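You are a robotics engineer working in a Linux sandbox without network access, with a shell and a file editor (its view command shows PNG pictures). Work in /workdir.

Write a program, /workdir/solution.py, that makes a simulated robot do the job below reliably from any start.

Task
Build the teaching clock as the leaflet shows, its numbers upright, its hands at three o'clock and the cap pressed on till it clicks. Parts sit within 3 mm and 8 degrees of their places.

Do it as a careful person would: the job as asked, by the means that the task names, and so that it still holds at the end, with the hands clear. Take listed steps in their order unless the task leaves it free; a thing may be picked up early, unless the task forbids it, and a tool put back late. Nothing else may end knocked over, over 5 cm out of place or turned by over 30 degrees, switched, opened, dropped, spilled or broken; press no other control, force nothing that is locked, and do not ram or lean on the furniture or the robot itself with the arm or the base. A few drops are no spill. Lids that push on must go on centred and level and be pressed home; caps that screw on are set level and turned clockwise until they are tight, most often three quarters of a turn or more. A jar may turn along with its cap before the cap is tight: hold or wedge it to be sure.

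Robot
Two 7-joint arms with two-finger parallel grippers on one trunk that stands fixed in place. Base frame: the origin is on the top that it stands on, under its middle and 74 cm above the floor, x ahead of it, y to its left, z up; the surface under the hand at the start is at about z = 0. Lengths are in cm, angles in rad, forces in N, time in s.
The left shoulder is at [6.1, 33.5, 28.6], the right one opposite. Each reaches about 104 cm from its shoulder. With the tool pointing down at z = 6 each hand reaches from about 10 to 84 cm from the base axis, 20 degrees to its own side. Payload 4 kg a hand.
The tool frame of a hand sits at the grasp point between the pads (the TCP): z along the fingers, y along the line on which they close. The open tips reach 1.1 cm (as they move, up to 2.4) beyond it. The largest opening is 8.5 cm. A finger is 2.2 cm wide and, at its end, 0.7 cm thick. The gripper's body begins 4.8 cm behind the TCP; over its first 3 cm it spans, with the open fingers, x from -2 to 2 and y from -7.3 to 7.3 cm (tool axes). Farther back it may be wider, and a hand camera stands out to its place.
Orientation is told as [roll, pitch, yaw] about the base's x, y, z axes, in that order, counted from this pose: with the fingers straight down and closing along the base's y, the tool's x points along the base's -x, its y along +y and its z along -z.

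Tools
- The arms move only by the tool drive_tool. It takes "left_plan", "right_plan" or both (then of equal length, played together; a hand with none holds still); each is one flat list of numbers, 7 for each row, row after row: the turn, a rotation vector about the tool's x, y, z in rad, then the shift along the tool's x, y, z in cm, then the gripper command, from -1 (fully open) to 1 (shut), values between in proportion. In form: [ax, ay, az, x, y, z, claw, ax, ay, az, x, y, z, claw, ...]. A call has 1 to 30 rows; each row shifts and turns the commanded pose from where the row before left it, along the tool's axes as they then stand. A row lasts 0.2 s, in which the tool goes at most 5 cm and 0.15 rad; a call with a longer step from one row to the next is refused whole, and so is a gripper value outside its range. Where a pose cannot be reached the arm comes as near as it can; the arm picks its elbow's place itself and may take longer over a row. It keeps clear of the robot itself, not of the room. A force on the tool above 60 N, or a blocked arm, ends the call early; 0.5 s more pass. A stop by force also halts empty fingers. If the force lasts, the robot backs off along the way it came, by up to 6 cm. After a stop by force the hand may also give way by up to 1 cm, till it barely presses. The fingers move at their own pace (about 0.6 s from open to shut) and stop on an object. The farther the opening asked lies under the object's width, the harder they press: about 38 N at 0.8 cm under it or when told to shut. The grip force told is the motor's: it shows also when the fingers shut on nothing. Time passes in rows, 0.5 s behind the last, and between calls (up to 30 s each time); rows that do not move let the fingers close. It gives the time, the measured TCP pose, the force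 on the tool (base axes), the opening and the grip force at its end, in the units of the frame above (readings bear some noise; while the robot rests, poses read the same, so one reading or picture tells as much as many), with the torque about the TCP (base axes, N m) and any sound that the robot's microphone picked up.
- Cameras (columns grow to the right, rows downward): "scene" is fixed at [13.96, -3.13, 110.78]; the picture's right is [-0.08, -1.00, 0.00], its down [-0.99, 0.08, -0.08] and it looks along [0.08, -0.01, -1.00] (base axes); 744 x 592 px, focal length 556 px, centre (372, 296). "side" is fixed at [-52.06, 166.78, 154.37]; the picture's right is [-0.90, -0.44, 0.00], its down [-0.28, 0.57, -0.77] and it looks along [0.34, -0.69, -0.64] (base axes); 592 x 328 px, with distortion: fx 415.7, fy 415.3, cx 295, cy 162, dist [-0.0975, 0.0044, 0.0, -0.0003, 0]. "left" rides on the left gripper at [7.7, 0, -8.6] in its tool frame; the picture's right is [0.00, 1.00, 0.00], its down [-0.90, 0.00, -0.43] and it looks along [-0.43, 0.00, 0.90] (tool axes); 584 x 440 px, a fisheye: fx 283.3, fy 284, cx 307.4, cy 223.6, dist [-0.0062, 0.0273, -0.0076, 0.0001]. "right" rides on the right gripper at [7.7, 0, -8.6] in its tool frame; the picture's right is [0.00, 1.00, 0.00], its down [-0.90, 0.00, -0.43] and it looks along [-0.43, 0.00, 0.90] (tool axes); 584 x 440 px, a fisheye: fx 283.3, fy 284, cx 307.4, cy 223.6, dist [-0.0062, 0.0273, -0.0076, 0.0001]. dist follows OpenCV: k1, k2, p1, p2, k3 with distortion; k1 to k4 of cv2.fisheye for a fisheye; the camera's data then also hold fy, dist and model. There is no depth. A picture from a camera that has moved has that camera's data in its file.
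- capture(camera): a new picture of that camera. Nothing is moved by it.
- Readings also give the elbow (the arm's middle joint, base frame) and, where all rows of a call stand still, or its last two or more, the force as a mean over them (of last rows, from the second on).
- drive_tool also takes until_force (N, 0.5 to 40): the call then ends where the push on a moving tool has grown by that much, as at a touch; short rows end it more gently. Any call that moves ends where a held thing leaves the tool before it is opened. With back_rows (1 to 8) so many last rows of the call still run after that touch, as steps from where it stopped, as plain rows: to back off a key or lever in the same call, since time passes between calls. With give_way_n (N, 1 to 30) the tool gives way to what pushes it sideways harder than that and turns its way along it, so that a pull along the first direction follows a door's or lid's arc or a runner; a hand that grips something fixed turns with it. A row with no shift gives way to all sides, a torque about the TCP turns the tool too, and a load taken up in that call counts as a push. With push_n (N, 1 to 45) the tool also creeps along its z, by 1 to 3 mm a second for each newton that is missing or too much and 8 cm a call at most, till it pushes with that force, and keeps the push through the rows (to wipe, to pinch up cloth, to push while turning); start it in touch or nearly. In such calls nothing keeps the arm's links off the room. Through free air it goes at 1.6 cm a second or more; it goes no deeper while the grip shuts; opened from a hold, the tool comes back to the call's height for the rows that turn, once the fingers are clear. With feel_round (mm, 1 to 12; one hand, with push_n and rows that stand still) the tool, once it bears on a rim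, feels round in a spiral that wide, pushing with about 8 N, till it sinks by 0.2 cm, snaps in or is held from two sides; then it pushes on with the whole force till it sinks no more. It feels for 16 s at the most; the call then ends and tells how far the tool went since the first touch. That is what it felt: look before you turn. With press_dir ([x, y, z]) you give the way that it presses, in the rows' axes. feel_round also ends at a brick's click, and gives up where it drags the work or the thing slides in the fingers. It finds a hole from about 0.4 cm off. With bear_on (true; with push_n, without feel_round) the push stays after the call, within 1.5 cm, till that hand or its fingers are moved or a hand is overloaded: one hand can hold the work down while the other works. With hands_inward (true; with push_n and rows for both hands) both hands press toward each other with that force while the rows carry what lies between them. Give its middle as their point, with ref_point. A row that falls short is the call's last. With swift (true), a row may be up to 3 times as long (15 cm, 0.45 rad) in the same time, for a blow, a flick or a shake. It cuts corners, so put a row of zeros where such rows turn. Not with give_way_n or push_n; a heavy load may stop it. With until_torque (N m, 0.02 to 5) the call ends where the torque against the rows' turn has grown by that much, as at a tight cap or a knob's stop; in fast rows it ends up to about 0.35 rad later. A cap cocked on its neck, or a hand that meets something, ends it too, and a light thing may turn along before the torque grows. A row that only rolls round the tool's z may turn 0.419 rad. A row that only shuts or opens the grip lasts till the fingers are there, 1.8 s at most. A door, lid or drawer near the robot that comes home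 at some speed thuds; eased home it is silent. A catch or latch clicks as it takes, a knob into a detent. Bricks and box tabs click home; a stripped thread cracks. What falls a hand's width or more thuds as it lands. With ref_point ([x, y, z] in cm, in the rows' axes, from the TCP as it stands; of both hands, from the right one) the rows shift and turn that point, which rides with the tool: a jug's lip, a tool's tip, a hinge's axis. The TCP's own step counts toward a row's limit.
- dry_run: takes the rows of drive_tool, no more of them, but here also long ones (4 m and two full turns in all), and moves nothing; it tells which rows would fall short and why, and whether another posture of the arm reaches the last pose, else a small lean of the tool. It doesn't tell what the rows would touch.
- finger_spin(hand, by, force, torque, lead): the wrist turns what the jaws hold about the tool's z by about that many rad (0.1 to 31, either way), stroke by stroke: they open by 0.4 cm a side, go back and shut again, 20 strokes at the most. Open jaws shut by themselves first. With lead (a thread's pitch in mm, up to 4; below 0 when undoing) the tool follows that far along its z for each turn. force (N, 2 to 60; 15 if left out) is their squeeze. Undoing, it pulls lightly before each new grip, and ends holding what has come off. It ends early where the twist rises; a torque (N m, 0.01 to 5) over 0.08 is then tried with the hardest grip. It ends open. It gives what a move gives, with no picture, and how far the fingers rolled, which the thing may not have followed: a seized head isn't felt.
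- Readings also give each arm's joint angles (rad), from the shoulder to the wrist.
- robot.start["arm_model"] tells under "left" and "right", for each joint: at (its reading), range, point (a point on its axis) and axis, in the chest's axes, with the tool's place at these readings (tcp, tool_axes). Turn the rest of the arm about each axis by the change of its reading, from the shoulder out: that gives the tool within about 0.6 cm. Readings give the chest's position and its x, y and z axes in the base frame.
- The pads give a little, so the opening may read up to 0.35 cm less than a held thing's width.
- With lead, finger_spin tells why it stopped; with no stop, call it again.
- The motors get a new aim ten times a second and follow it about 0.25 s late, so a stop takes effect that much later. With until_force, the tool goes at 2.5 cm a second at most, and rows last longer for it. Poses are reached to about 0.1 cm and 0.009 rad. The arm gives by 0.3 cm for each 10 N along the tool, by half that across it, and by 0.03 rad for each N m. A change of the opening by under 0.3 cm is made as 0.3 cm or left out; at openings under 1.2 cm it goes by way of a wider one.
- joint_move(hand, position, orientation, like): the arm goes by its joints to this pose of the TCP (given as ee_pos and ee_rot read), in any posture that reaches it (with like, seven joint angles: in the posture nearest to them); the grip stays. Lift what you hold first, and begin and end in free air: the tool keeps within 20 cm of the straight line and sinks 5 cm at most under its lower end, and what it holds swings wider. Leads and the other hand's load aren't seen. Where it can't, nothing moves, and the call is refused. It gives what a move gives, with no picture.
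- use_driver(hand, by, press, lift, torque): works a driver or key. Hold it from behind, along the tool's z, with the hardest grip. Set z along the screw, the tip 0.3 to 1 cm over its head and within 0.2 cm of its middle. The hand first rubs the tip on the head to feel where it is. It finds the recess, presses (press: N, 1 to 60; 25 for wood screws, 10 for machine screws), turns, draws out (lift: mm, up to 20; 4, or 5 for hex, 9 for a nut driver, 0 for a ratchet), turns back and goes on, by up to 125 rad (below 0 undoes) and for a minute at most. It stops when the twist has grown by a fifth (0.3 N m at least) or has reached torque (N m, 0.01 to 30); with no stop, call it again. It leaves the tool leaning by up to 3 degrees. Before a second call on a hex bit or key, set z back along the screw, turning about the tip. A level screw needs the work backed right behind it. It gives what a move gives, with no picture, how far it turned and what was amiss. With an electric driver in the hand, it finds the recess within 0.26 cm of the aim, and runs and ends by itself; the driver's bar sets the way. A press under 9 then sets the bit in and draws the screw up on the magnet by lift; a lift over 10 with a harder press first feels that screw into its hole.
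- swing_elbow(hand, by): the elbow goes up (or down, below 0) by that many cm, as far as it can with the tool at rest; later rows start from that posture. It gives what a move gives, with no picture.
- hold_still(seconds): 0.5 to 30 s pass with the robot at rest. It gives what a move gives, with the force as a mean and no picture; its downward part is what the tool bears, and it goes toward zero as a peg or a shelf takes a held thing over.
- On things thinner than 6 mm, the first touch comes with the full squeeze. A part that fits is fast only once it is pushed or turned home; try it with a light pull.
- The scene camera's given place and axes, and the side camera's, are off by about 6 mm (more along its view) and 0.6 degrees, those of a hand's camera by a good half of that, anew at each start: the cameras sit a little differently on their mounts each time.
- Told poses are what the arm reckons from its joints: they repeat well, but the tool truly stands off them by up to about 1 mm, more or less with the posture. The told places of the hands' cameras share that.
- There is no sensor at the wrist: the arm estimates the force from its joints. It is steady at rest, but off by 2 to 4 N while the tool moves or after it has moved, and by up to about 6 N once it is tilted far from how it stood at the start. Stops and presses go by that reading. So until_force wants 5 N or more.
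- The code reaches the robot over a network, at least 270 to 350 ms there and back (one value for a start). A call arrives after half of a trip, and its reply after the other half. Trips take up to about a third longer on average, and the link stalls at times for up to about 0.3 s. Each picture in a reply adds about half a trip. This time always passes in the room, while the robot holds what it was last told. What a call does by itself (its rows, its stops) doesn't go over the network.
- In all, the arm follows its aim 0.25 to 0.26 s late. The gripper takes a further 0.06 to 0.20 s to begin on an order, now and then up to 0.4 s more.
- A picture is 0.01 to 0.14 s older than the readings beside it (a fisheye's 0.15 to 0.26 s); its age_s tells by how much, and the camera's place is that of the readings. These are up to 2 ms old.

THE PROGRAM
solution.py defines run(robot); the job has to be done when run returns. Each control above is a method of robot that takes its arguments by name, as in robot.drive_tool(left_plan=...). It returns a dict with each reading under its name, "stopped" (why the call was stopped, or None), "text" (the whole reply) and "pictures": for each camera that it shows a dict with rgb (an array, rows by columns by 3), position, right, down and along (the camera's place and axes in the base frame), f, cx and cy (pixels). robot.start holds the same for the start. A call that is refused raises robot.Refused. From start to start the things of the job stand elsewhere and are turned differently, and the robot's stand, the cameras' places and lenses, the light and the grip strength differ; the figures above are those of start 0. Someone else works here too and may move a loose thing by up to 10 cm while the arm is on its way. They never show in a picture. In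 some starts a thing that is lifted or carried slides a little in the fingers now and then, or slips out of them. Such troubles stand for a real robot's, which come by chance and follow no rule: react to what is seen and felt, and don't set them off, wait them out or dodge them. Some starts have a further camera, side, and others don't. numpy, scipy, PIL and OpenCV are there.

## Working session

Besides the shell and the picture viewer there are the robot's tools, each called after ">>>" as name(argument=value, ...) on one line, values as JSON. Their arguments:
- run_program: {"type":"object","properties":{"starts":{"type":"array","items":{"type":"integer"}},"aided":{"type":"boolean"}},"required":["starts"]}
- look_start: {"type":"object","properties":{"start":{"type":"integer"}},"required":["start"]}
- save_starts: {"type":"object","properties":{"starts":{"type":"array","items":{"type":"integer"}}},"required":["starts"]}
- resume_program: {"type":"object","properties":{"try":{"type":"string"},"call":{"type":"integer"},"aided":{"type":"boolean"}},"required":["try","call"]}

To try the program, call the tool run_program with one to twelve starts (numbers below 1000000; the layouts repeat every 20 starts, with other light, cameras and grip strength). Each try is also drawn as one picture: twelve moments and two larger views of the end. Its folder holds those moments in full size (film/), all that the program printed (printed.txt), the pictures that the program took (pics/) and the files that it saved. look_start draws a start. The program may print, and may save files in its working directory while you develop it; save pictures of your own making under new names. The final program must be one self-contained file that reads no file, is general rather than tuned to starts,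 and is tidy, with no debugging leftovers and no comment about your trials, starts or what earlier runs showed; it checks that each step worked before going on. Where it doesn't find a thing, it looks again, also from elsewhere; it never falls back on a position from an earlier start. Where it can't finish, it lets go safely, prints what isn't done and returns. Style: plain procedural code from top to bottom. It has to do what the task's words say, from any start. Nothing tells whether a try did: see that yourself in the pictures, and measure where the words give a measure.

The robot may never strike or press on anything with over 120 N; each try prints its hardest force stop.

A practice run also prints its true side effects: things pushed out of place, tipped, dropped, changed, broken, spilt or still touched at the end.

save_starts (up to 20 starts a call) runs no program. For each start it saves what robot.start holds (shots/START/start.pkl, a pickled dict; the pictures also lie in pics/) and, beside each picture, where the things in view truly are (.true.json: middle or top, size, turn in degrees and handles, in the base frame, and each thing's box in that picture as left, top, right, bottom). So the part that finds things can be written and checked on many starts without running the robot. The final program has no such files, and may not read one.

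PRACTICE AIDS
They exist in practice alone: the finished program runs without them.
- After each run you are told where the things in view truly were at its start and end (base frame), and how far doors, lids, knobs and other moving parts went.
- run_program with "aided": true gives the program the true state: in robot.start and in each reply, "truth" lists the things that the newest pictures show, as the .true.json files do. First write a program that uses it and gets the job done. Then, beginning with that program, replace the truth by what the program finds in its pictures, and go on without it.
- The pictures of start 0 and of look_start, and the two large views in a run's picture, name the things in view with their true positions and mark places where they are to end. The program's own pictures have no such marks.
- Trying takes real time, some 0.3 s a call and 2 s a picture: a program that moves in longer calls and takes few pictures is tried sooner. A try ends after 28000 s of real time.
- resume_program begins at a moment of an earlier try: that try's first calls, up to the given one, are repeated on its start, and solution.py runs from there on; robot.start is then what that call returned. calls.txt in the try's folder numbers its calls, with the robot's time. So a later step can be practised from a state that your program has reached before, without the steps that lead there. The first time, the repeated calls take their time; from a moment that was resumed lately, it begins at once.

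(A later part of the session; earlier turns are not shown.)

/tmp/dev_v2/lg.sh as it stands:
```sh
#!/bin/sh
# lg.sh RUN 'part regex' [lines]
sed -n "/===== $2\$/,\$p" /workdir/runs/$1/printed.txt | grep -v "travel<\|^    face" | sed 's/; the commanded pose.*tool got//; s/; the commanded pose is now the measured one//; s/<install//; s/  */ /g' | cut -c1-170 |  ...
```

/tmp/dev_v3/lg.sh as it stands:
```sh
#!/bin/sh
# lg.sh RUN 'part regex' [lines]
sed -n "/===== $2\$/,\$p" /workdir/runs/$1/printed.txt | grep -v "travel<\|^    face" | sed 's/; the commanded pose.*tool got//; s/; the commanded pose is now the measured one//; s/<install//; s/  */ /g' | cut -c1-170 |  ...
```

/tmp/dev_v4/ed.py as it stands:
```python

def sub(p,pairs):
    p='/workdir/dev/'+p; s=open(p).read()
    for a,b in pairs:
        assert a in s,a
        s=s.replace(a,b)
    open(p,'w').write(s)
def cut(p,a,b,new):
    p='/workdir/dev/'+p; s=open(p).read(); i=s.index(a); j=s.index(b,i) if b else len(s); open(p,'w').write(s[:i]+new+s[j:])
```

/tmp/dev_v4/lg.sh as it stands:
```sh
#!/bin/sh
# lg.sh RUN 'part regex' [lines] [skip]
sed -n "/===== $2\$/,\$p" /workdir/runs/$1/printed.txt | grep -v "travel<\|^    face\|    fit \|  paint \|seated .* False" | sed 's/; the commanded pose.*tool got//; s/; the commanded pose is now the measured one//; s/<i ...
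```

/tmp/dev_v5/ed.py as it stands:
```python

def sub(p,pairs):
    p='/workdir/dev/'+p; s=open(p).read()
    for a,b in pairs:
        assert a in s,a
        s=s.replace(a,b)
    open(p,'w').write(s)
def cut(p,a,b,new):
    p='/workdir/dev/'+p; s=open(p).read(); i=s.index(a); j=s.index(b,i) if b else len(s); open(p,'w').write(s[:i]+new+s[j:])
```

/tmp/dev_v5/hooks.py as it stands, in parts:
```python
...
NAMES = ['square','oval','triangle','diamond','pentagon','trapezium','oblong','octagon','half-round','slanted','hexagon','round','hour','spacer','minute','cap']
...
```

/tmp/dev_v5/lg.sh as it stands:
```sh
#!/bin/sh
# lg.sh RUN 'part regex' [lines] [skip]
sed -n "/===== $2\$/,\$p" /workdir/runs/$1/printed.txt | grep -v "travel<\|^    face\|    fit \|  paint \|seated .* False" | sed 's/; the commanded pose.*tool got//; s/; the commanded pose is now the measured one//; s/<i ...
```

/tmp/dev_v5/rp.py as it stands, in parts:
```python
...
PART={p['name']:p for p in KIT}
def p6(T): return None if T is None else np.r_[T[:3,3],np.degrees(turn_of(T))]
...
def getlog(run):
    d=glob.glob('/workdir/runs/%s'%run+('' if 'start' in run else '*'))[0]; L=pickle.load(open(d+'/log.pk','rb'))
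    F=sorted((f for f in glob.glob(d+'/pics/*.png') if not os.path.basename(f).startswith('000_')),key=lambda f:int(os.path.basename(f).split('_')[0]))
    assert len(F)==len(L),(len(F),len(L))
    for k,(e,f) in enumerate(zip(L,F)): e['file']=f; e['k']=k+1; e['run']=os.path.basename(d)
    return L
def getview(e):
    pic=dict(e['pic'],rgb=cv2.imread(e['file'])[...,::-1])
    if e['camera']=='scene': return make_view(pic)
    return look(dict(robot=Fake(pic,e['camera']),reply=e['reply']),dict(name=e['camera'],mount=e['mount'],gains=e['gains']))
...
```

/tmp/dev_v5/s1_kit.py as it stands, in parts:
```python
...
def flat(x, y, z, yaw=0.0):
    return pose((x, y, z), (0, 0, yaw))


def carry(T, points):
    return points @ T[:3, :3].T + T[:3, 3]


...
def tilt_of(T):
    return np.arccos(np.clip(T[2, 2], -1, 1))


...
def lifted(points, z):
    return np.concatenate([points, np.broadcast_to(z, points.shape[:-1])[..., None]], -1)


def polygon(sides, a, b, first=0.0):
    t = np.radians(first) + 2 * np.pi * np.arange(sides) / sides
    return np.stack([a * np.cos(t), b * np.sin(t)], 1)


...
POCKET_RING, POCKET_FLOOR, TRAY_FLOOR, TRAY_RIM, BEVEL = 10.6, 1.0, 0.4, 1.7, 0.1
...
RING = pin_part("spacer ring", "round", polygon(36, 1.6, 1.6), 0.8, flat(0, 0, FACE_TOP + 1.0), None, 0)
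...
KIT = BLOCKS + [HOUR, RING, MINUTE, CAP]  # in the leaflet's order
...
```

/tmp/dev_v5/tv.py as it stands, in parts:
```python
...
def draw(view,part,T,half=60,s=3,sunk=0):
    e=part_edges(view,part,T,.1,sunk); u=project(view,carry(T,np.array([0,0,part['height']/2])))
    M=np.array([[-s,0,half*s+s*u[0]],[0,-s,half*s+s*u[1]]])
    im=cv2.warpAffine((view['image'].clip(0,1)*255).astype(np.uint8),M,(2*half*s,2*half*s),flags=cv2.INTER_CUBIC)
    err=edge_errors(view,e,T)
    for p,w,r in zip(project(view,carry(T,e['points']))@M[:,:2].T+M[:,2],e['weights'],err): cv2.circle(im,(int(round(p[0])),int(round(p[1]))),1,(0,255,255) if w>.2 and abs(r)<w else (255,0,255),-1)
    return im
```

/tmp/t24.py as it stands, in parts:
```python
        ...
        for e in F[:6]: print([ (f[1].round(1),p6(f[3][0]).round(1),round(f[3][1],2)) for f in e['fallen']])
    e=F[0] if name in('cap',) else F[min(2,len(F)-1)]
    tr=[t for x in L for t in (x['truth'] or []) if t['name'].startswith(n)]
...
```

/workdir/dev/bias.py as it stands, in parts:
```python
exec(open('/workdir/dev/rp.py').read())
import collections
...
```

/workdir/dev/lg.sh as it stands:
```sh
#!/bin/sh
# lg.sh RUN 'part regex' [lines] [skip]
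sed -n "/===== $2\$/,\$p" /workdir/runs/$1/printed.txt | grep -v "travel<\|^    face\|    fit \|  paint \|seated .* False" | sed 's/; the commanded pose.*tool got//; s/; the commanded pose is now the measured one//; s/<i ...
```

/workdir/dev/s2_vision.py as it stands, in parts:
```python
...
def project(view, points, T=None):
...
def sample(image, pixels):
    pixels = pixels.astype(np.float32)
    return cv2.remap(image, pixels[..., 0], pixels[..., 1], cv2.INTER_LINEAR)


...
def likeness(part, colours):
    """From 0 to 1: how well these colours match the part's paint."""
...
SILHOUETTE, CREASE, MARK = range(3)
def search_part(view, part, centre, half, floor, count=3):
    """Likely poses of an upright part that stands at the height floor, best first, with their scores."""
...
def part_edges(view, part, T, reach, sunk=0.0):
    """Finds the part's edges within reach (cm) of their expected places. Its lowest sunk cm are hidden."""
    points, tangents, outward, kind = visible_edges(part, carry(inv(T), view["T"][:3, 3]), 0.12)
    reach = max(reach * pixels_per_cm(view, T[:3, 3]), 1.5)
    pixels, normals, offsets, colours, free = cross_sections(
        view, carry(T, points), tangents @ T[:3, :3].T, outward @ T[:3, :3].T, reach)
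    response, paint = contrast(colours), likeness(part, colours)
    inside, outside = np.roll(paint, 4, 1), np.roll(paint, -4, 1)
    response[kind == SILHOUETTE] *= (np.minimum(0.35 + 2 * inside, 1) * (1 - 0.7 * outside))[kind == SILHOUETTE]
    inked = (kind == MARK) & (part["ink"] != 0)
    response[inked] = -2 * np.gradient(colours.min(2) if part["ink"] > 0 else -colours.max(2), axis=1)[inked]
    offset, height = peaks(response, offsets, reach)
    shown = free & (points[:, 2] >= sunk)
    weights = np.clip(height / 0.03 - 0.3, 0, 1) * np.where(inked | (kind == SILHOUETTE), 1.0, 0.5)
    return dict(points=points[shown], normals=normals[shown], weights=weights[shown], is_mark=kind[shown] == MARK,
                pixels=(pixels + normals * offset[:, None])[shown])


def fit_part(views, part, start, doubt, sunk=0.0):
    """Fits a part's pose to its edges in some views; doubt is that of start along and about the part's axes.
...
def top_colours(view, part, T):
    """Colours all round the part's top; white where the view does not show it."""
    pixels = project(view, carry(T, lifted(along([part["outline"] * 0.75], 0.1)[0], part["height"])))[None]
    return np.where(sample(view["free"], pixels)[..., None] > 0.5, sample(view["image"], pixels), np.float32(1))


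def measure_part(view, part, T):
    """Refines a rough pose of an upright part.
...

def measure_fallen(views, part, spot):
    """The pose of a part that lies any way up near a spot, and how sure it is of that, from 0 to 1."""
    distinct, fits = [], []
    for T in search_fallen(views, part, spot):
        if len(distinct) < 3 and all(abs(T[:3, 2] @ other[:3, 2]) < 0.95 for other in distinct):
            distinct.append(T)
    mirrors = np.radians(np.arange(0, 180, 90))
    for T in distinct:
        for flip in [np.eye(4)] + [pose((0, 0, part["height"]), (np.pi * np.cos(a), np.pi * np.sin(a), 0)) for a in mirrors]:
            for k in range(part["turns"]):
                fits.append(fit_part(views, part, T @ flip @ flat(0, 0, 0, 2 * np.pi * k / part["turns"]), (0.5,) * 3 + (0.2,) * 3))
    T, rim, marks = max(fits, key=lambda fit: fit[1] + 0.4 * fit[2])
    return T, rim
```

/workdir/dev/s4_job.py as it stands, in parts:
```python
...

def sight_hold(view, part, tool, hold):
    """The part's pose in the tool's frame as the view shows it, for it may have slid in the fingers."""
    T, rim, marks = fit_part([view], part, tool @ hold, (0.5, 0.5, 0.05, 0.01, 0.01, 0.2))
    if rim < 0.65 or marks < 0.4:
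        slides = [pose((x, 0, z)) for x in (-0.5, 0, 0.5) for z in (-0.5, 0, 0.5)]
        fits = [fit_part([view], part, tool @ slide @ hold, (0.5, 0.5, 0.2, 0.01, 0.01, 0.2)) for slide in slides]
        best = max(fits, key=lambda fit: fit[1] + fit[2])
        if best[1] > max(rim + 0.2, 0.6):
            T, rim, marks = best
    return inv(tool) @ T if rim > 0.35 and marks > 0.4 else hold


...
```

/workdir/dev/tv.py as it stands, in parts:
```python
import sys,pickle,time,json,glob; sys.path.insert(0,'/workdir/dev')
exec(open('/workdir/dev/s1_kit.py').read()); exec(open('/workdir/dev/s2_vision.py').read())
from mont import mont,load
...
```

View /tmp/a.png

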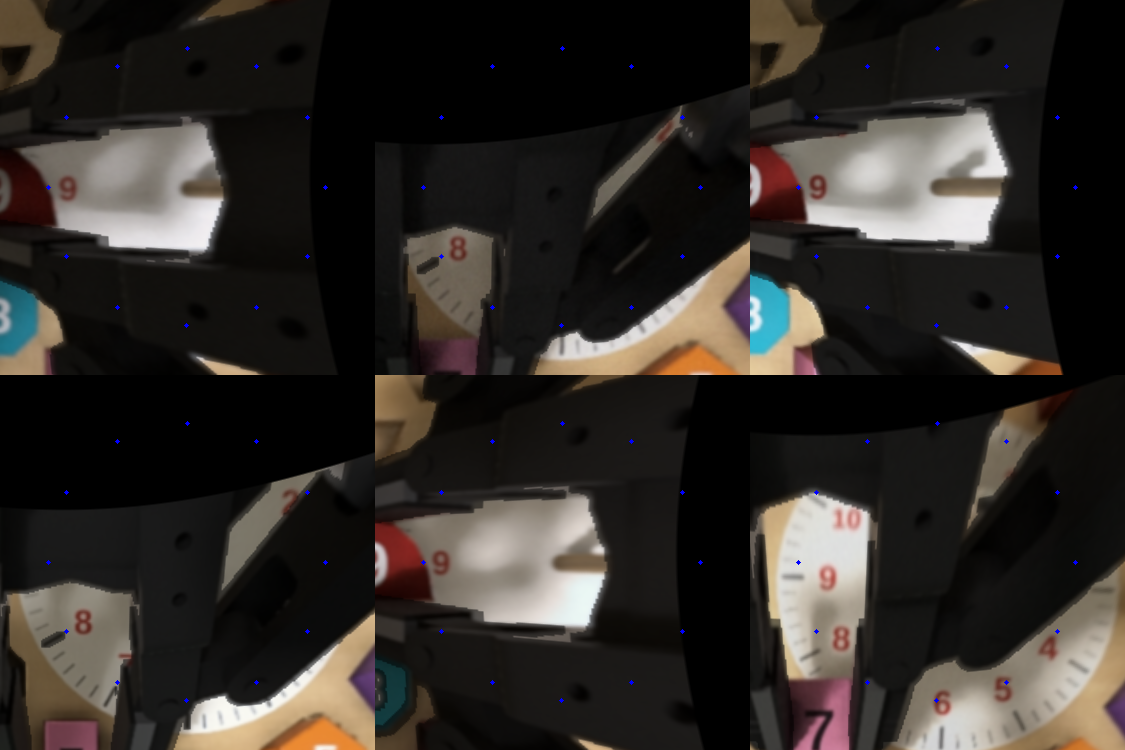

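```bash
cd /workdir; python3 - <<'EOF'
s=open('/tmp/t24.py').read()
s=s.replace("    e=F[0] if name","    if not F: print('no fallen',s,name); continue\n    e=F[0] if name")
open('/tmp/t24.py','w').write(s)
EOF
python3 /tmp/t24.py && dev/lg.sh 013_start15 'spacer ring' 40 8 | grep -v "PIC" | head -24
```

```text
4 block 3 12 [22.  -6.9  1.9] ([22.5, -6.9, 1.7], 55)
19 block 3 13 [28.  -8.7  1.8] ([28.6, -8.8, 1.6], 53)
9 block 10 23 [15.5 12.8  3.1] ([15.5, 13.0, 3.2], 90)
3 hour hand 1 [35.3 22.5  3.4] ([34.9, 21.2, 3.2], 141)
no fallen 15 spacer ring
7 [34.165 20.703] 0.3527777777777778
7 spacer ring 44 [34.5 21.   0.4] ([34.5, 21.0, 0.4], 0)
[(array([27.5, -8.5]), array([ 28.2,  -9.1,   1. ,  69.4,  41.2, 122.2]), np.float64(0.5))]
[(array([32. , -7.3]), array([ 28.2,  -9.2,   0.9,  89.6,  22. , 154.5]), np.float64(0.46))]
[(array([28.7,  1.7]), array([  30.8,   -0.4,    6.2,   30.2,   16.3, -157.3]), np.float64(0.26))]
[(array([ 32.5, -61.1]), array([ 35.8, -62.3,   6.9, -77.2, -60.5, 125.9]), np.float64(0.21))]
[(array([ 43. , -59.1]), array([  40. ,  -58.9,    0.1,  -26.2,  -69.2, -123.9]), np.float64(0.3))]
[(array([18.8, 26.5]), array([ 17.6,  25.3,  -0. , -61.5,   7.1, -25. ]), np.float64(0.34))]
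19 cap 11 [28.9 -9.   1.3] None
 #670 l transport<put_in<b [31.64 2.08 9.42] F [4.2 3.7 0.5] gap 4.45 0.1 
 DROP spacer ring 9 13 [31.78 1.95 6.68 0.16 -0.04 0.02]
 #671 l set_gap<let_go<put_in [31.64 2.1 9.4 ] F [4.2 3.7 0.4] gap 4.07 0.1 
 #672 l let_go<put_in [31.67 2.1 12.39] F [3.8 1.6 0. ] gap 4.03 0.1 
 TRUTH spacer ring ([33.8, 5.2, 2.9], -124.0, 23, [1.7, 4.1])
 saw spacer ring [33.79 5.2 2. 0. 0. -0. ] 
 plan spacer ring [33.79 5.2 2. 0. 0. -0. ] 56 [('l', 18, 0.15, 0, -0.18, 0.5), ('l', 16, 0.15, 0, -0.1, 0.5)]
 saw spacer ring None 
 pick FAILED
 saw spacer ring [33.77 5.18 2. 0. 0. 0. ] 
 plan spacer ring [33.77 5.18 2. 0. 0. 0. ] 53 [('l', 16, 0.15, 0, -0.08, 0.5), ('r', 18, 0.15, 0, -0.07, 0.5)]
 saw spacer ring None 
 pick FAILED
 saw spacer ring [33.78 5.17 2. 0. 0. -0. ] 
 plan spacer ring [33.78 5.17 2. 0. 0. -0. ] 53 [('r', 18, 0.15, 0, -0.05, 0.5), ('r', 16, 0.15, 0, 0.06, 0.5)]
 saw spacer ring None 
 pick FAILED
 saw spacer ring [33.79 5.17 2. 0. 0. -0. ] 
 plan spacer ring [33.79 5.17 2. 0. 0. -0. ] 57 [('r', 16, 0.15, 0, 0.05, 0.5), ('l', 17, 0.15, 0, 0.06, 0.5)]
 saw spacer ring None 
 pick FAILED
 saw spacer ring [33.79 5.18 2. 0. 0. -0. ] 
 plan spacer ring [33.79 5.18 2. 0. 0. -0. ] 57 [('l', 17, 0.15, 0, 0.05, 0.5), ('l', 19, 0.15, 0, 0.05, 0.5)]
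 saw spacer ring [33.62 5.06 2. 0. 0. -0. ] 
```

View /tmp/a.png

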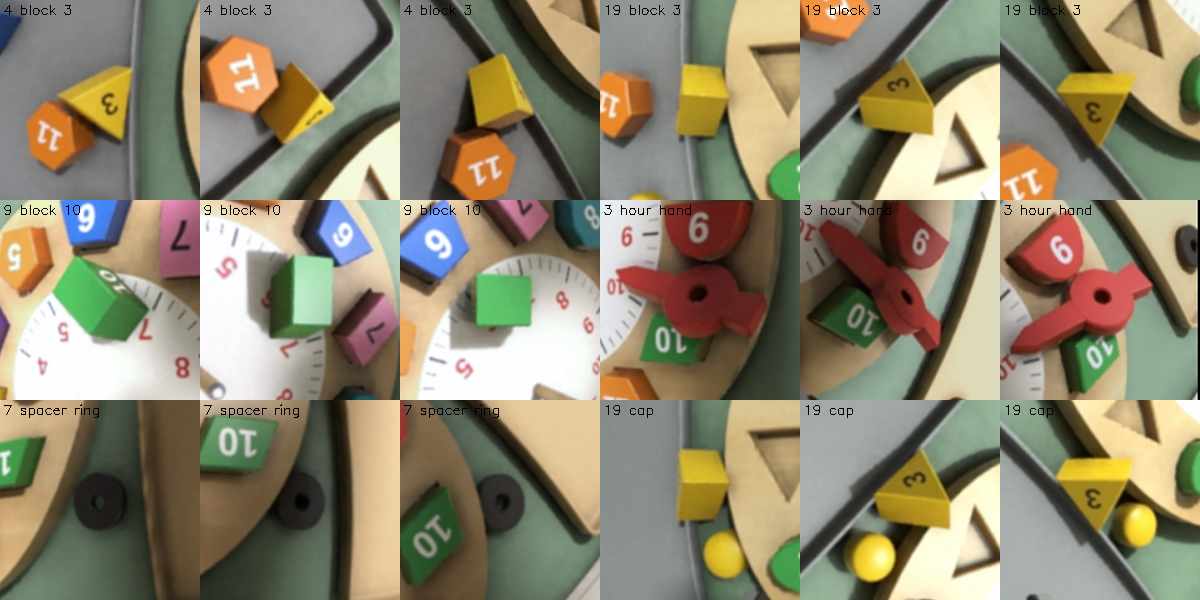

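```bash
cd /workdir; sed -n '/===== block 10$/,/===== block 11/p' runs/013_start9/printed.txt | grep -E "TRUTH|REST|FALLEN|pick|set_down|GIVEUP" | grep -v "travel<\|PIC\|pick ok" | sed 's/; the commanded pose.*//; s/<install//g; s/  */ /g; s/stopped in row [0-9]* ([a-z]* hand): the force.*/FORCE/' | cut -c1-150 | sed -n 3,32p; cat > /tmp/t25.py <<'EOF'
exec(open('/workdir/dev/rp.py').read())
good=[];bad=[]
for d in sorted(glob.glob('/workdir/runs/013_start*')):
    L=getlog(os.path.basename(d))
    for e in L:
        for name,spot,n,(T,sure) in e.get('fallen',[]):
            nm=NAMES[[p['name'] for p in KIT].index(name)]
            tr=[t for x in L[max(e['k']-4,0):e['k']] for t in (x['truth'] or []) if t['name'].startswith(nm)]
            c=carry(T,np.array([0,0,PART[name]['height']/2]))
            if name=='cap': continue
            ok=bool(tr) and norm(c-tr[-1]['centre'])<(3 if 'hand' in name else 1)
            (good if ok else bad).append((round(float(sure),2),name[:8]))
print(sorted(good)[:15],len(good)); print(sorted(bad)[-15:],len(bad))
EOF
python3 /tmp/t25.py
```

```text
 TRUTH block 10 ([17.3, -12.0, 1.6], -61.0, 90, [0.4, 2.8])
 FALLEN block 10 [ 18.35 -11.51 1.42 78.38 -48.02 -47.41] tilt 88.0 0.78
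 REST block 10 [ 18.35 -11.51 1.42 78.38 -48.02 -47.41] ('l', 5, 0.25, 2, 2.52, 1.4) ((-0.6,), array([23.06, 7.04, 3.25]), 88)
 #633 t1340 drive l pick<shift [ 17.67 -12.74 4.4 ] F [-0.5 -0.1 2.2] gap 3.87 0.0 
 #634 t1341 drive l set_gap<pick<shift [ 17.68 -12.75 4.44] F [-0.7 -0.2 2.5] gap 2.39 36.2 
 #635 t1344 drive l transport<transport<set_down<shift [21.83 6.25 8.44] F [-0.3 -1. 1.2] gap 2.39 35.5 
 #636 t1348 drive l set_down<shift [21.9 6.27 6.01] F [-0.7 0.2 1.7] gap 2.39 36.1 FORCE
 TRUTH block 10 ([21.9, 7.1, 3.2], -90.0, 90, [2.0, 4.4])
 FALLEN block 10 [ 23.08 7.03 3.09 67.8 -69.64 -69.68] tilt 89.0 0.89
 REST block 10 [ 23.08 7.03 3.09 67.8 -69.64 -69.68] ('l', 4, -0.25, 0, 2.27, 1.4) ((-0.6,), array([17.14, 11.47, 2.93]), 32)
 #658 t1394 drive l pick<shift [21.9 6.27 6.07] F [ 0.3 -0.8 2.1] gap 3.77 0.0 
 #659 t1395 drive l set_gap<pick<shift [21.9 6.27 6.07] F [ 0.2 -0.6 2.3] gap 2.39 36.2 
 #660 t1399 drive l transport<transport<set_down<shift [18.1 9.76 10.1 ] F [-2.3 0.8 1.4] gap 2.39 36.0 
 #661 t1405 drive l set_down<shift [18.26 9.75 5.55] F [-2. 0.6 4.3] gap 2.39 36.0 FORCE
 TRUTH block 10 ([15.5, 12.8, 3.2], -134.0, 90, [2.0, 4.4])
 FALLEN block 10 [ 16.39 11.96 3.13 41.51 -100.61 -99.37] tilt 90.0 0.78
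 REST block 10 [ 16.39 11.96 3.13 41.51 -100.61 -99.37] ('l', 4, -0.25, 0, 2.6, 0.83) ((-0.6,), array([17.13, 11.47, 2.94]), 32)
 #683 t1450 drive l pick<shift [15.04 12.27 6.02] F [-0.7 -0.3 1.6] gap 3.25 0.1 
 #684 t1452 drive l set_gap<pick<shift [15.03 12.27 6.02] F [-0.6 -0.3 1.6] gap 2.39 36.0 
 #685 t1455 drive l transport<transport<set_down<shift [18.19 9.81 7.66] F [-1.4 0.5 0.8] gap 2.39 35.5 
 #686 t1459 drive l set_down<shift [18.11 9.88 5.53] F [-1.5 -0.1 1.6] gap 2.39 36.0 FORCE
 TRUTH block 10 ([15.6, 12.7, 3.2], -131.0, 90, [2.0, 4.4])
 FALLEN block 10 [ 16.57 11.93 3.13 43.4 -99.17 -98.06] tilt 90.0 0.78
 REST block 10 [ 16.57 11.93 3.13 43.4 -99.17 -98.06] ('l', 4, -0.25, 0, 2.39, 1.05) ((-0.6,), array([17.14, 11.47, 2.94]), 32)
 #708 t1504 drive l pick<shift [15.12 12.17 6.09] F [-0.2 -0.1 1. ] gap 3.43 0.0 
 #709 t1506 drive l set_gap<pick<shift [15.13 12.17 6.08] F [-0.2 -0.1 1.3] gap 2.39 34.9 
 #710 t1509 drive l transport<transport<set_down<shift [18.16 9.76 7.75] F [-1.7 -0.6 1.4] gap 2.39 36.0 
 #711 t1513 drive l set_down<shift [18.09 9.75 5.54] F [-1.3 0.3 3.1] gap 2.39 35.8 FORCE
 TRUTH block 10 ([15.3, 13.0, 3.2], -137.0, 90, [2.0, 4.4])
 FALLEN block 10 [ 16.17 12.1 3.1 39.21 -103.69 -101.89] tilt 91.0 0.76
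[(0.23, 'spacer r'), (0.35, 'spacer r'), (0.64, 'block 4'), (0.65, 'block 4'), (0.66, 'block 12'), (0.67, 'block 3'), (0.68, 'block 3'), (0.69, 'block 3'), (0.69, 'block 3'), (0.69, 'block 3'), (0.7, 'block 11'), (0.7, 'block 3'), (0.7, 'block 3'), (0.7, 'block 3'), (0.7, 'block 3')] 114
[(0.27, 'spacer r'), (0.28, 'spacer r'), (0.29, 'spacer r'), (0.3, 'spacer r'), (0.31, 'spacer r'), (0.32, 'spacer r'), (0.34, 'spacer r'), (0.34, 'spacer r'), (0.35, 'spacer r'), (0.36, 'spacer r'), (0.38, 'spacer r'), (0.45, 'spacer r'), (0.46, 'spacer r'), (0.46, 'spacer r'), (0.51, 'spacer r')] 42
```

```bash
cd /workdir; cat > /tmp/t26.py <<'EOF'
exec(open('/workdir/dev/rp.py').read())
A=getlog('013_start7'); F=[e for e in A if any(f[0]=='spacer ring' and norm(f[1]-[34.5,21])<2 for f in e.get('fallen',[]))]
e=F[0]; V=[getview(x) for x in A[e['k']-3:e['k']]]; T=flat(34.5,21.0,0)
ims=[]
for v in V:
    T1,rim,m=fit_part([v],RING,T,(1,1,.15,.003,.003,.3)); print(p6(T1),rim,m, [ (p6(a)[:2],round(b,2)) for a,b in search_part(v,RING,np.array([34.5,21]),8,TRAY_FLOOR)])
    c=top_colours(v,RING,T1)[0]; o=sample(v['image'],project(v,carry(T1,lifted(polygon(12,2.1,2.1),0.)))[None])[0]
    print(np.median(c,0),cv2.cvtColor(o[None],cv2.COLOR_RGB2HSV)[0][::2].round(2).tolist())
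    ims.append(draw(v,RING,T1,half=50,s=3)); u=project(v,T1[:3,3]).astype(int)
    lk=likeness(RING,v['image']); lk=np.pad(lk,60)[u[1]+10:u[1]+110,u[0]+10:u[0]+110]; ims.append(cv2.resize(np.dstack([lk[::-1,::-1]*255]*3).astype(np.uint8),(300,300)))
print(measure_fallen(V,RING,np.array([34.5,21])))
cv2.imwrite('/tmp/a.png',np.vstack([np.hstack(ims[0::2]),np.hstack(ims[1::2])])[...,::-1])
EOF
python3 /tmp/t26.py
```

```text
[34.412 20.88   0.023 -0.002  0.002  0.   ] 0.21428571428571427 0.21621621621621623 [(array([34.625, 21.375]), np.float32(0.69)), (array([31.625, 22.25 ]), np.float32(0.29))]
[0.126 0.115 0.105] [[111.62999725341797, 0.1899999976158142, 0.28999999165534973], [96.94000244140625, 0.23000000417232513, 0.17000000178813934], [95.58000183105469, 0.20999999344348907, 0.20000000298023224], [105.38999938964844, 0.18000000715255737, 0.30000001192092896], [42.25, 0.38999998569488525, 0.23000000417232513], [111.8499984741211, 0.1599999964237213, 0.33000001311302185]]
[34.579 20.92  -0.003 -0.001  0.001 -0.   ] 0.42857142857142855 0.918918918918919 [(array([34.625, 20.625]), np.float32(0.66)), (array([31.625, 17.25 ]), np.float32(0.29)), (array([31.75, 22.  ]), np.float32(0.26))]
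[0.136 0.127 0.116] [[105.12000274658203, 0.18000000715255737, 0.3100000023841858], [109.7300033569336, 0.12999999523162842, 0.36000001430511475], [105.08000183105469, 0.11999999731779099, 0.3199999928474426], [81.22000122070312, 0.23000000417232513, 0.14000000059604645], [34.59000015258789, 0.4300000071525574, 0.41999998688697815], [76.02999877929688, 0.2800000011920929, 0.12999999523162842]]
[34.52  20.874 -0.013 -0.005 -0.001  0.   ] 0.6666666666666666 0.8648648648648649 [(array([34.375, 20.75 ]), np.float32(0.64)), (array([32.875, 16.   ]), np.float32(0.39)), (array([31.5, 22. ]), np.float32(0.25))]
[0.198 0.188 0.18 ] [[117.3499984741211, 0.1599999964237213, 0.4300000071525574], [114.51000213623047, 0.12999999523162842, 0.4000000059604645], [116.58000183105469, 0.15000000596046448, 0.4399999976158142], [90.37999725341797, 0.17000000178813934, 0.3100000023841858], [36.06999969482422, 0.41999998688697815, 0.38999998569488525], [40.72999954223633, 0.3700000047683716, 0.30000001192092896]]
(array([[-0.845, -0.513,  0.152, 34.515],
       [ 0.534, -0.795,  0.287, 20.886],
       [-0.026,  0.323,  0.946,  0.202],
       [ 0.   ,  0.   ,  0.   ,  1.   ]]), np.float64(0.463768115942029))
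```

View /tmp/a.png

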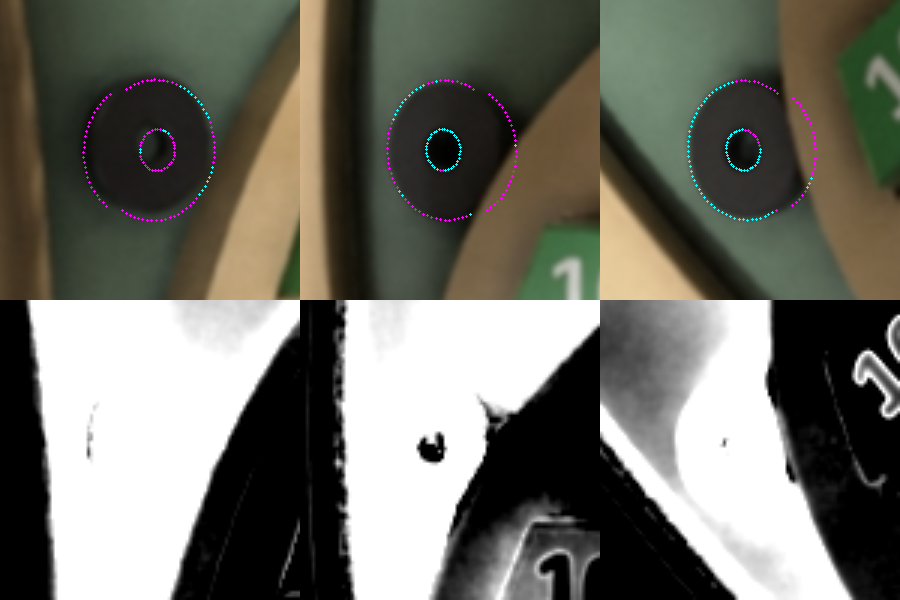

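```bash
cd /workdir; cat > /tmp/t27.py <<'EOF'
exec(open('/workdir/dev/rp.py').read())
from multiprocessing import Pool
def nominal(run):
    L=getlog(run); out=[]
    for e in L:
        if e['part']=='spacer ring':
            v=getview(e)
            if e['who'].startswith('look<pick'):
                T,sure,rim=measure_part(v,RING,e['poses']['spacer ring']); out.append(('pick',round(sure,2),(T-e['poses']['spacer ring'])[:3,3].round(2).tolist()))
            for who,name,start,r in e.get('fits',[])[:1]:
                T,rim,m=fit_part([v],RING,start,(0.5,0.5,0.05 if who=='sight_hold' else .02,0.01,0.01,0.2)); out.append((who[:5],round(rim,2),round(m,2),(T-r[0])[:2,3].round(2).tolist()))
    return run[4:],out
def fallen(a):
    run,k,spot=a; A=getlog(run); V=[getview(x) for x in A[k-4:k] if x['camera']!='scene'][-3:]
    T,s=measure_fallen(V,RING,spot); tr=[t for x in A[max(k-4,0):k] for t in (x['truth'] or []) if t['name'].startswith('spacer')]
    c=carry(T,np.array([0,0,.4])); return round(float(s),2),bool(tr and norm(c-tr[-1]['centre'])<1),round(np.degrees(tilt_of(T))),tr[-1]['tilt'] if tr else None
P=Pool(2)
if 'n' in sys.argv[1]:
  for r in P.map(nominal,['014_start%d'%s for s in range(20,32)]): print(str(r).replace('np.float64',''))
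if 'f' in sys.argv[1]:
  C=[]
  for d in sorted(glob.glob('/workdir/runs/013_start*')):
    run=os.path.basename(d)
    C+=[(run,e['k'],f[1]) for e in getlog(run) for f in e.get('fallen',[]) if f[0]=='spacer ring']
  C+=[('013_start4',181-1,np.array([26.6,24.1]))][:0]
  R=P.map(fallen,C); print([r for r in R if r[1]]); print(sorted(r[0] for r in R if not r[1])[-12:])
EOF
python3 /tmp/t27.py n | cut -c1-170 > /tmp/old.txt; cat > /tmp/e.py <<'EOF'
exec(open('/workdir/dev/ed.py').read())
sub('s2_vision.py',[('''    response[kind == SILHOUETTE] *= (np.minimum''','''    if part["hue"] is None:  # any shadow has the colour of a black part, but is still brighter
        response /= np.minimum(2 * colours.max(2) + 0.1, 1)
        outside *= np.roll(colours.max(2), -4, 1) < 1.2 * np.roll(colours.max(2), 4, 1)
    response[kind == SILHOUETTE] *= (np.minimum''')])
EOF
python3 /tmp/e.py; python3 /tmp/t27.py n | cut -c1-170 > /tmp/new.txt; paste -d'\n' /tmp/old.txt /tmp/new.txt | head -24;  python3 /tmp/t26.py | grep -v "^\[0\." | cut -c1-90; time python3 /tmp/t27.py f
```

```text
('start20', [('pick', (0.93), [0.02, -0.08, -0.04]), ('sight', (0.83), (0.54), [0.0, 0.0]), ('seate', (0.68), (0.62), [0.0, -0.0])])
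('start20', [('pick', (1.02), [0.0, -0.03, -0.22]), ('sight', (0.86), (0.84), [0.01, 0.01]), ('seate', (0.86), (0.76), [-0.0, 0.01])])
('start21', [('pick', (0.91), [-0.08, -0.06, 0.04]), ('sight', (0.88), (0.38), [0.0, 0.0]), ('seate', (0.71), (0.84), [-0.0, -0.0])])
('start21', [('pick', (0.98), [-0.1, 0.01, -0.15]), ('sight', (0.88), (0.86), [0.0, 0.02]), ('seate', (0.76), (0.92), [-0.0, 0.01])])
('start22', [('pick', (0.93), [0.12, 0.03, 0.03]), ('sight', (0.91), (0.68), [0.0, 0.0]), ('seate', (0.8), (0.51), [-0.0, 0.0])])
('start22', [('pick', (0.92), [0.1, 0.08, -0.09]), ('sight', (0.63), (0.84), [0.01, 0.01]), ('seate', (0.76), (0.73), [0.01, -0.01])])
('start23', [('pick', (0.91), [0.06, 0.04, 0.03]), ('sight', (0.95), (0.73), [0.0, 0.0]), ('seate', (0.61), (0.32), [-0.0, 0.0])])
('start23', [('pick', (1.0), [0.02, 0.15, -0.18]), ('sight', (0.74), (1.0), [0.02, 0.01]), ('seate', (0.7), (0.43), [0.01, -0.06])])
('start24', [('pick', (1.04), [0.07, -0.05, -0.13]), ('sight', (0.83), (0.68), [0.0, 0.0]), ('seate', (0.77), (0.3), [0.0, -0.01])])
('start24', [('pick', (1.04), [0.12, -0.09, -0.38]), ('sight', (0.76), (0.89), [-0.01, 0.01]), ('seate', (0.51), (0.84), [-0.06, 0.05])])
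('start25', [('pick', (0.87), [0.05, 0.01, -0.06]), ('sight', (0.85), (0.78), [0.0, 0.0]), ('seate', (0.65), (0.76), [-0.0, -0.0])])
('start25', [('pick', (1.05), [0.03, 0.08, -0.27]), ('sight', (0.81), (0.89), [0.01, 0.01]), ('seate', (0.76), (0.92), [-0.01, 0.01])])
('start26', [('pick', (0.89), [-0.01, -0.11, 0.06]), ('sight', (0.92), (0.35), [0.0, 0.0]), ('seate', (0.8), (0.65), [-0.0, 0.0])])
('start26', [('pick', (1.0), [-0.04, -0.03, -0.18]), ('sight', (0.98), (0.84), [-0.02, 0.02]), ('seate', (0.82), (0.78), [-0.01, 0.0])])
('start27', [('pick', (0.91), [-0.01, -0.0, -0.03]), ('sight', (0.89), (0.54), [0.0, 0.0]), ('seate', (0.64), (0.86), [0.0, 0.0])])
('start27', [('pick', (0.95), [-0.04, 0.08, -0.27]), ('sight', (0.96), (0.95), [0.01, 0.02]), ('seate', (0.69), (0.89), [-0.0, 0.02])])
('start28', [('pick', (0.89), [-0.03, 0.01, -0.02]), ('sight', (0.91), (0.95), [0.0, 0.0]), ('seate', (0.68), (0.38), [0.0, -0.0])])
('start28', [('pick', (0.98), [-0.05, 0.04, -0.09]), ('sight', (0.91), (0.81), [0.0, 0.02]), ('seate', (0.73), (0.65), [0.0, 0.01])])
('start29', [('pick', (1.05), [0.03, 0.01, -0.07]), ('sight', (0.88), (0.84), [0.0, 0.0]), ('seate', (0.79), (0.46), [0.0, -0.0])])
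('start29', [('pick', (1.09), [0.07, -0.03, -0.27]), ('sight', (0.97), (0.97), [0.0, 0.01]), ('seate', (0.75), (0.78), [-0.01, 0.05])])
('start30', [('pick', (1.04), [0.04, -0.01, -0.09]), ('sight', (0.95), (0.92), [0.0, 0.0]), ('seate', (0.82), (0.3), [-0.0, -0.0])])
('start30', [('pick', (1.03), [0.06, -0.01, -0.19]), ('sight', (0.81), (0.92), [-0.01, 0.01]), ('seate', (0.83), (0.76), [-0.03, -0.03])])
('start31', [('pick', (0.97), [-0.03, -0.01, -0.14]), ('sight', (0.89), (0.81), [0.0, 0.0]), ('seate', (0.82), (0.76), [0.0, -0.0])])
('start31', [('pick', (1.0), [0.02, -0.01, -0.3]), ('sight', (0.52), (0.97), [-0.03, 0.02]), ('seate', (0.73), (0.86), [-0.01, 0.0])])
[34.557 20.852 -0.24   0.012 -0.    -0.   ] 0.9285714285714286 1.0 [(array([34.625, 21.375
[34.548 20.949 -0.11  -0.011  0.002  0.   ] 0.75 0.7837837837837838 [(array([34.625, 20.62
[34.538 20.847 -0.07  -0.001  0.01   0.   ] 0.7023809523809523 0.9459459459459459 [(array(
(array([[ 0.847, -0.527, -0.065, 34.597],
       [-0.53 , -0.831, -0.166, 21.079],
       [ 0.033,  0.175, -0.984,  0.696],
       [ 0.   ,  0.   ,  0.   ,  1.   ]]), np.float64(0.7101449275362319))
[(0.62, True, 164, 0), (0.7, True, 9, 0), (0.89, True, 28, 26)]
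[0.36, 0.37, 0.39, 0.41, 0.43, 0.44, 0.45, 0.46, 0.46, 0.53, 0.64, 0.68]
real	0m54.391s
user	1m45.935s
sys	0m1.154s
```

```bash
cd /workdir; cat > /tmp/e.py <<'EOF'
exec(open('/workdir/dev/ed.py').read())
sub('s2_vision.py',[('''        response /= np.minimum(2 * colours.max(2) + 0.1, 1)
''','''        response /= np.minimum(2 * colours.max((1, 2)) + 0.1, 1)[:, None]
''')])
EOF
python3 /tmp/e.py; python3 /tmp/t27.py n | cut -c1-170 > /tmp/new.txt; cat /tmp/new.txt;  python3 /tmp/t26.py | grep -v "^\[0\." | cut -c1-90; python3 /tmp/t27.py f
```

```text
('start20', [('pick', (1.04), [0.01, -0.06, -0.09]), ('sight', (0.84), (0.46), [0.01, 0.0]), ('seate', (0.76), (0.65), [0.0, 0.0])])
('start21', [('pick', (0.93), [-0.09, -0.03, -0.03]), ('sight', (0.88), (0.38), [0.0, 0.0]), ('seate', (0.81), (0.81), [-0.0, -0.0])])
('start22', [('pick', (0.99), [0.12, 0.04, 0.01]), ('sight', (0.91), (0.65), [-0.0, -0.01]), ('seate', (0.86), (0.73), [0.01, 0.0])])
('start23', [('pick', (0.97), [0.04, 0.09, -0.05]), ('sight', (0.95), (0.97), [0.01, -0.0]), ('seate', (0.67), (0.54), [0.01, -0.01])])
('start24', [('pick', (1.05), [0.08, -0.05, -0.18]), ('sight', (0.76), (0.86), [-0.0, 0.01]), ('seate', (0.79), (0.62), [-0.02, 0.02])])
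('start25', [('pick', (1.02), [0.04, 0.03, -0.13]), ('sight', (0.86), (0.73), [-0.0, -0.0]), ('seate', (0.76), (0.84), [-0.0, 0.0])])
('start26', [('pick', (1.04), [-0.02, -0.09, -0.02]), ('sight', (0.95), (0.38), [-0.0, -0.0]), ('seate', (0.81), (0.73), [0.0, 0.0])])
('start27', [('pick', (1.0), [-0.01, 0.02, -0.09]), ('sight', (0.89), (0.59), [-0.0, 0.0]), ('seate', (0.73), (0.84), [-0.0, 0.0])])
('start28', [('pick', (0.95), [-0.04, 0.03, -0.06]), ('sight', (0.89), (0.95), [-0.0, 0.0]), ('seate', (0.75), (0.38), [-0.0, -0.0])])
('start29', [('pick', (1.06), [0.04, 0.01, -0.1]), ('sight', (0.91), (0.97), [-0.0, 0.0]), ('seate', (0.79), (0.62), [-0.0, 0.01])])
('start30', [('pick', (1.05), [0.03, -0.01, -0.09]), ('sight', (0.95), (0.92), [-0.0, 0.01]), ('seate', (0.89), (0.86), [-0.01, -0.01])])
('start31', [('pick', (0.98), [-0.02, -0.01, -0.16]), ('sight', (0.87), (0.89), [-0.01, 0.0]), ('seate', (0.83), (0.7), [-0.01, 0.01])])
[34.564 20.91  -0.121  0.009 -0.002  0.   ] 0.9285714285714286 0.972972972972973 [(array([
[34.56  20.913 -0.019 -0.01   0.004  0.   ] 0.7380952380952381 0.8918918918918919 [(array(
[34.525 20.843 -0.003 -0.004  0.004  0.   ] 0.7023809523809523 0.8918918918918919 [(array(
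(array([[ 0.85 , -0.524, -0.056, 34.597],
       [-0.524, -0.829, -0.194, 21.106],
       [ 0.055,  0.194, -0.979,  0.742],
       [ 0.   ,  0.   ,  0.   ,  1.   ]]), np.float64(0.7318840579710145))
[(0.66, True, 15, 0), (0.74, True, 11, 0), (0.89, True, 153, 26)]
[0.35, 0.36, 0.39, 0.41, 0.41, 0.41, 0.42, 0.47, 0.52, 0.56, 0.66, 0.68]
```

```bash
cd /workdir; cat > /tmp/t28.py <<'EOF'
src=open('/workdir/dev/rp.py').read(); exec(src)
s=open('/workdir/dev/s2_vision.py').read(); exec(s[s.index('def measure_fallen'):].replace('return T, rim','return T, rim, marks'))
from multiprocessing import Pool
def fallen(a):
    run,k,spot=a; A=getlog(run); V=[getview(x) for x in A[k-4:k] if x['camera']!='scene'][-3:]
    T,s,m=measure_fallen(V,RING,spot); tr=[t for x in A[max(k-4,0):k] for t in (x['truth'] or []) if t['name'].startswith('spacer')]
    c=carry(T,np.array([0,0,.4])); return round(float(s),2),round(float(m),2),bool(tr and norm(c-tr[-1]['centre'])<1),round(np.degrees(tilt_of(T))),c.round(1).tolist(),(np.hstack([draw(v,RING,T,half=40,s=2) for v in V]) if s>.5 else None)
C=[]
for d in sorted(glob.glob('/workdir/runs/013_start*')):
    run=os.path.basename(d)
    C+=[(run,e['k'],f[1]) for e in getlog(run) for f in e.get('fallen',[]) if f[0]=='spacer ring']
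R=[r for r in Pool(2).map(fallen,C) if r[0]>.5]
for r in R: print(r[:5])
ims=[r[5] for r in R]
while len(ims)%2: ims.append(ims[0]*0)
cv2.imwrite('/tmp/a.png',np.vstack([np.hstack(ims[i:i+2]) for i in range(0,len(ims),2)])[...,::-1])
EOF
python3 /tmp/t28.py
```

```text
(0.66, 0.43, True, 15, [34.5, 21.0, 0.5])
(0.66, 0.5, False, 115, [42.7, -2.6, 1.3])
(0.74, 0.56, True, 11, [34.6, 21.0, 0.3])
(0.68, 0.5, False, 116, [42.4, -2.4, 1.9])
(0.52, 0.0, False, 61, [37.3, 48.7, -1.3])
(0.56, 0.3, False, 118, [38.4, -10.5, 0.6])
(0.89, 0.77, True, 153, [23.5, 15.6, 2.9])
```

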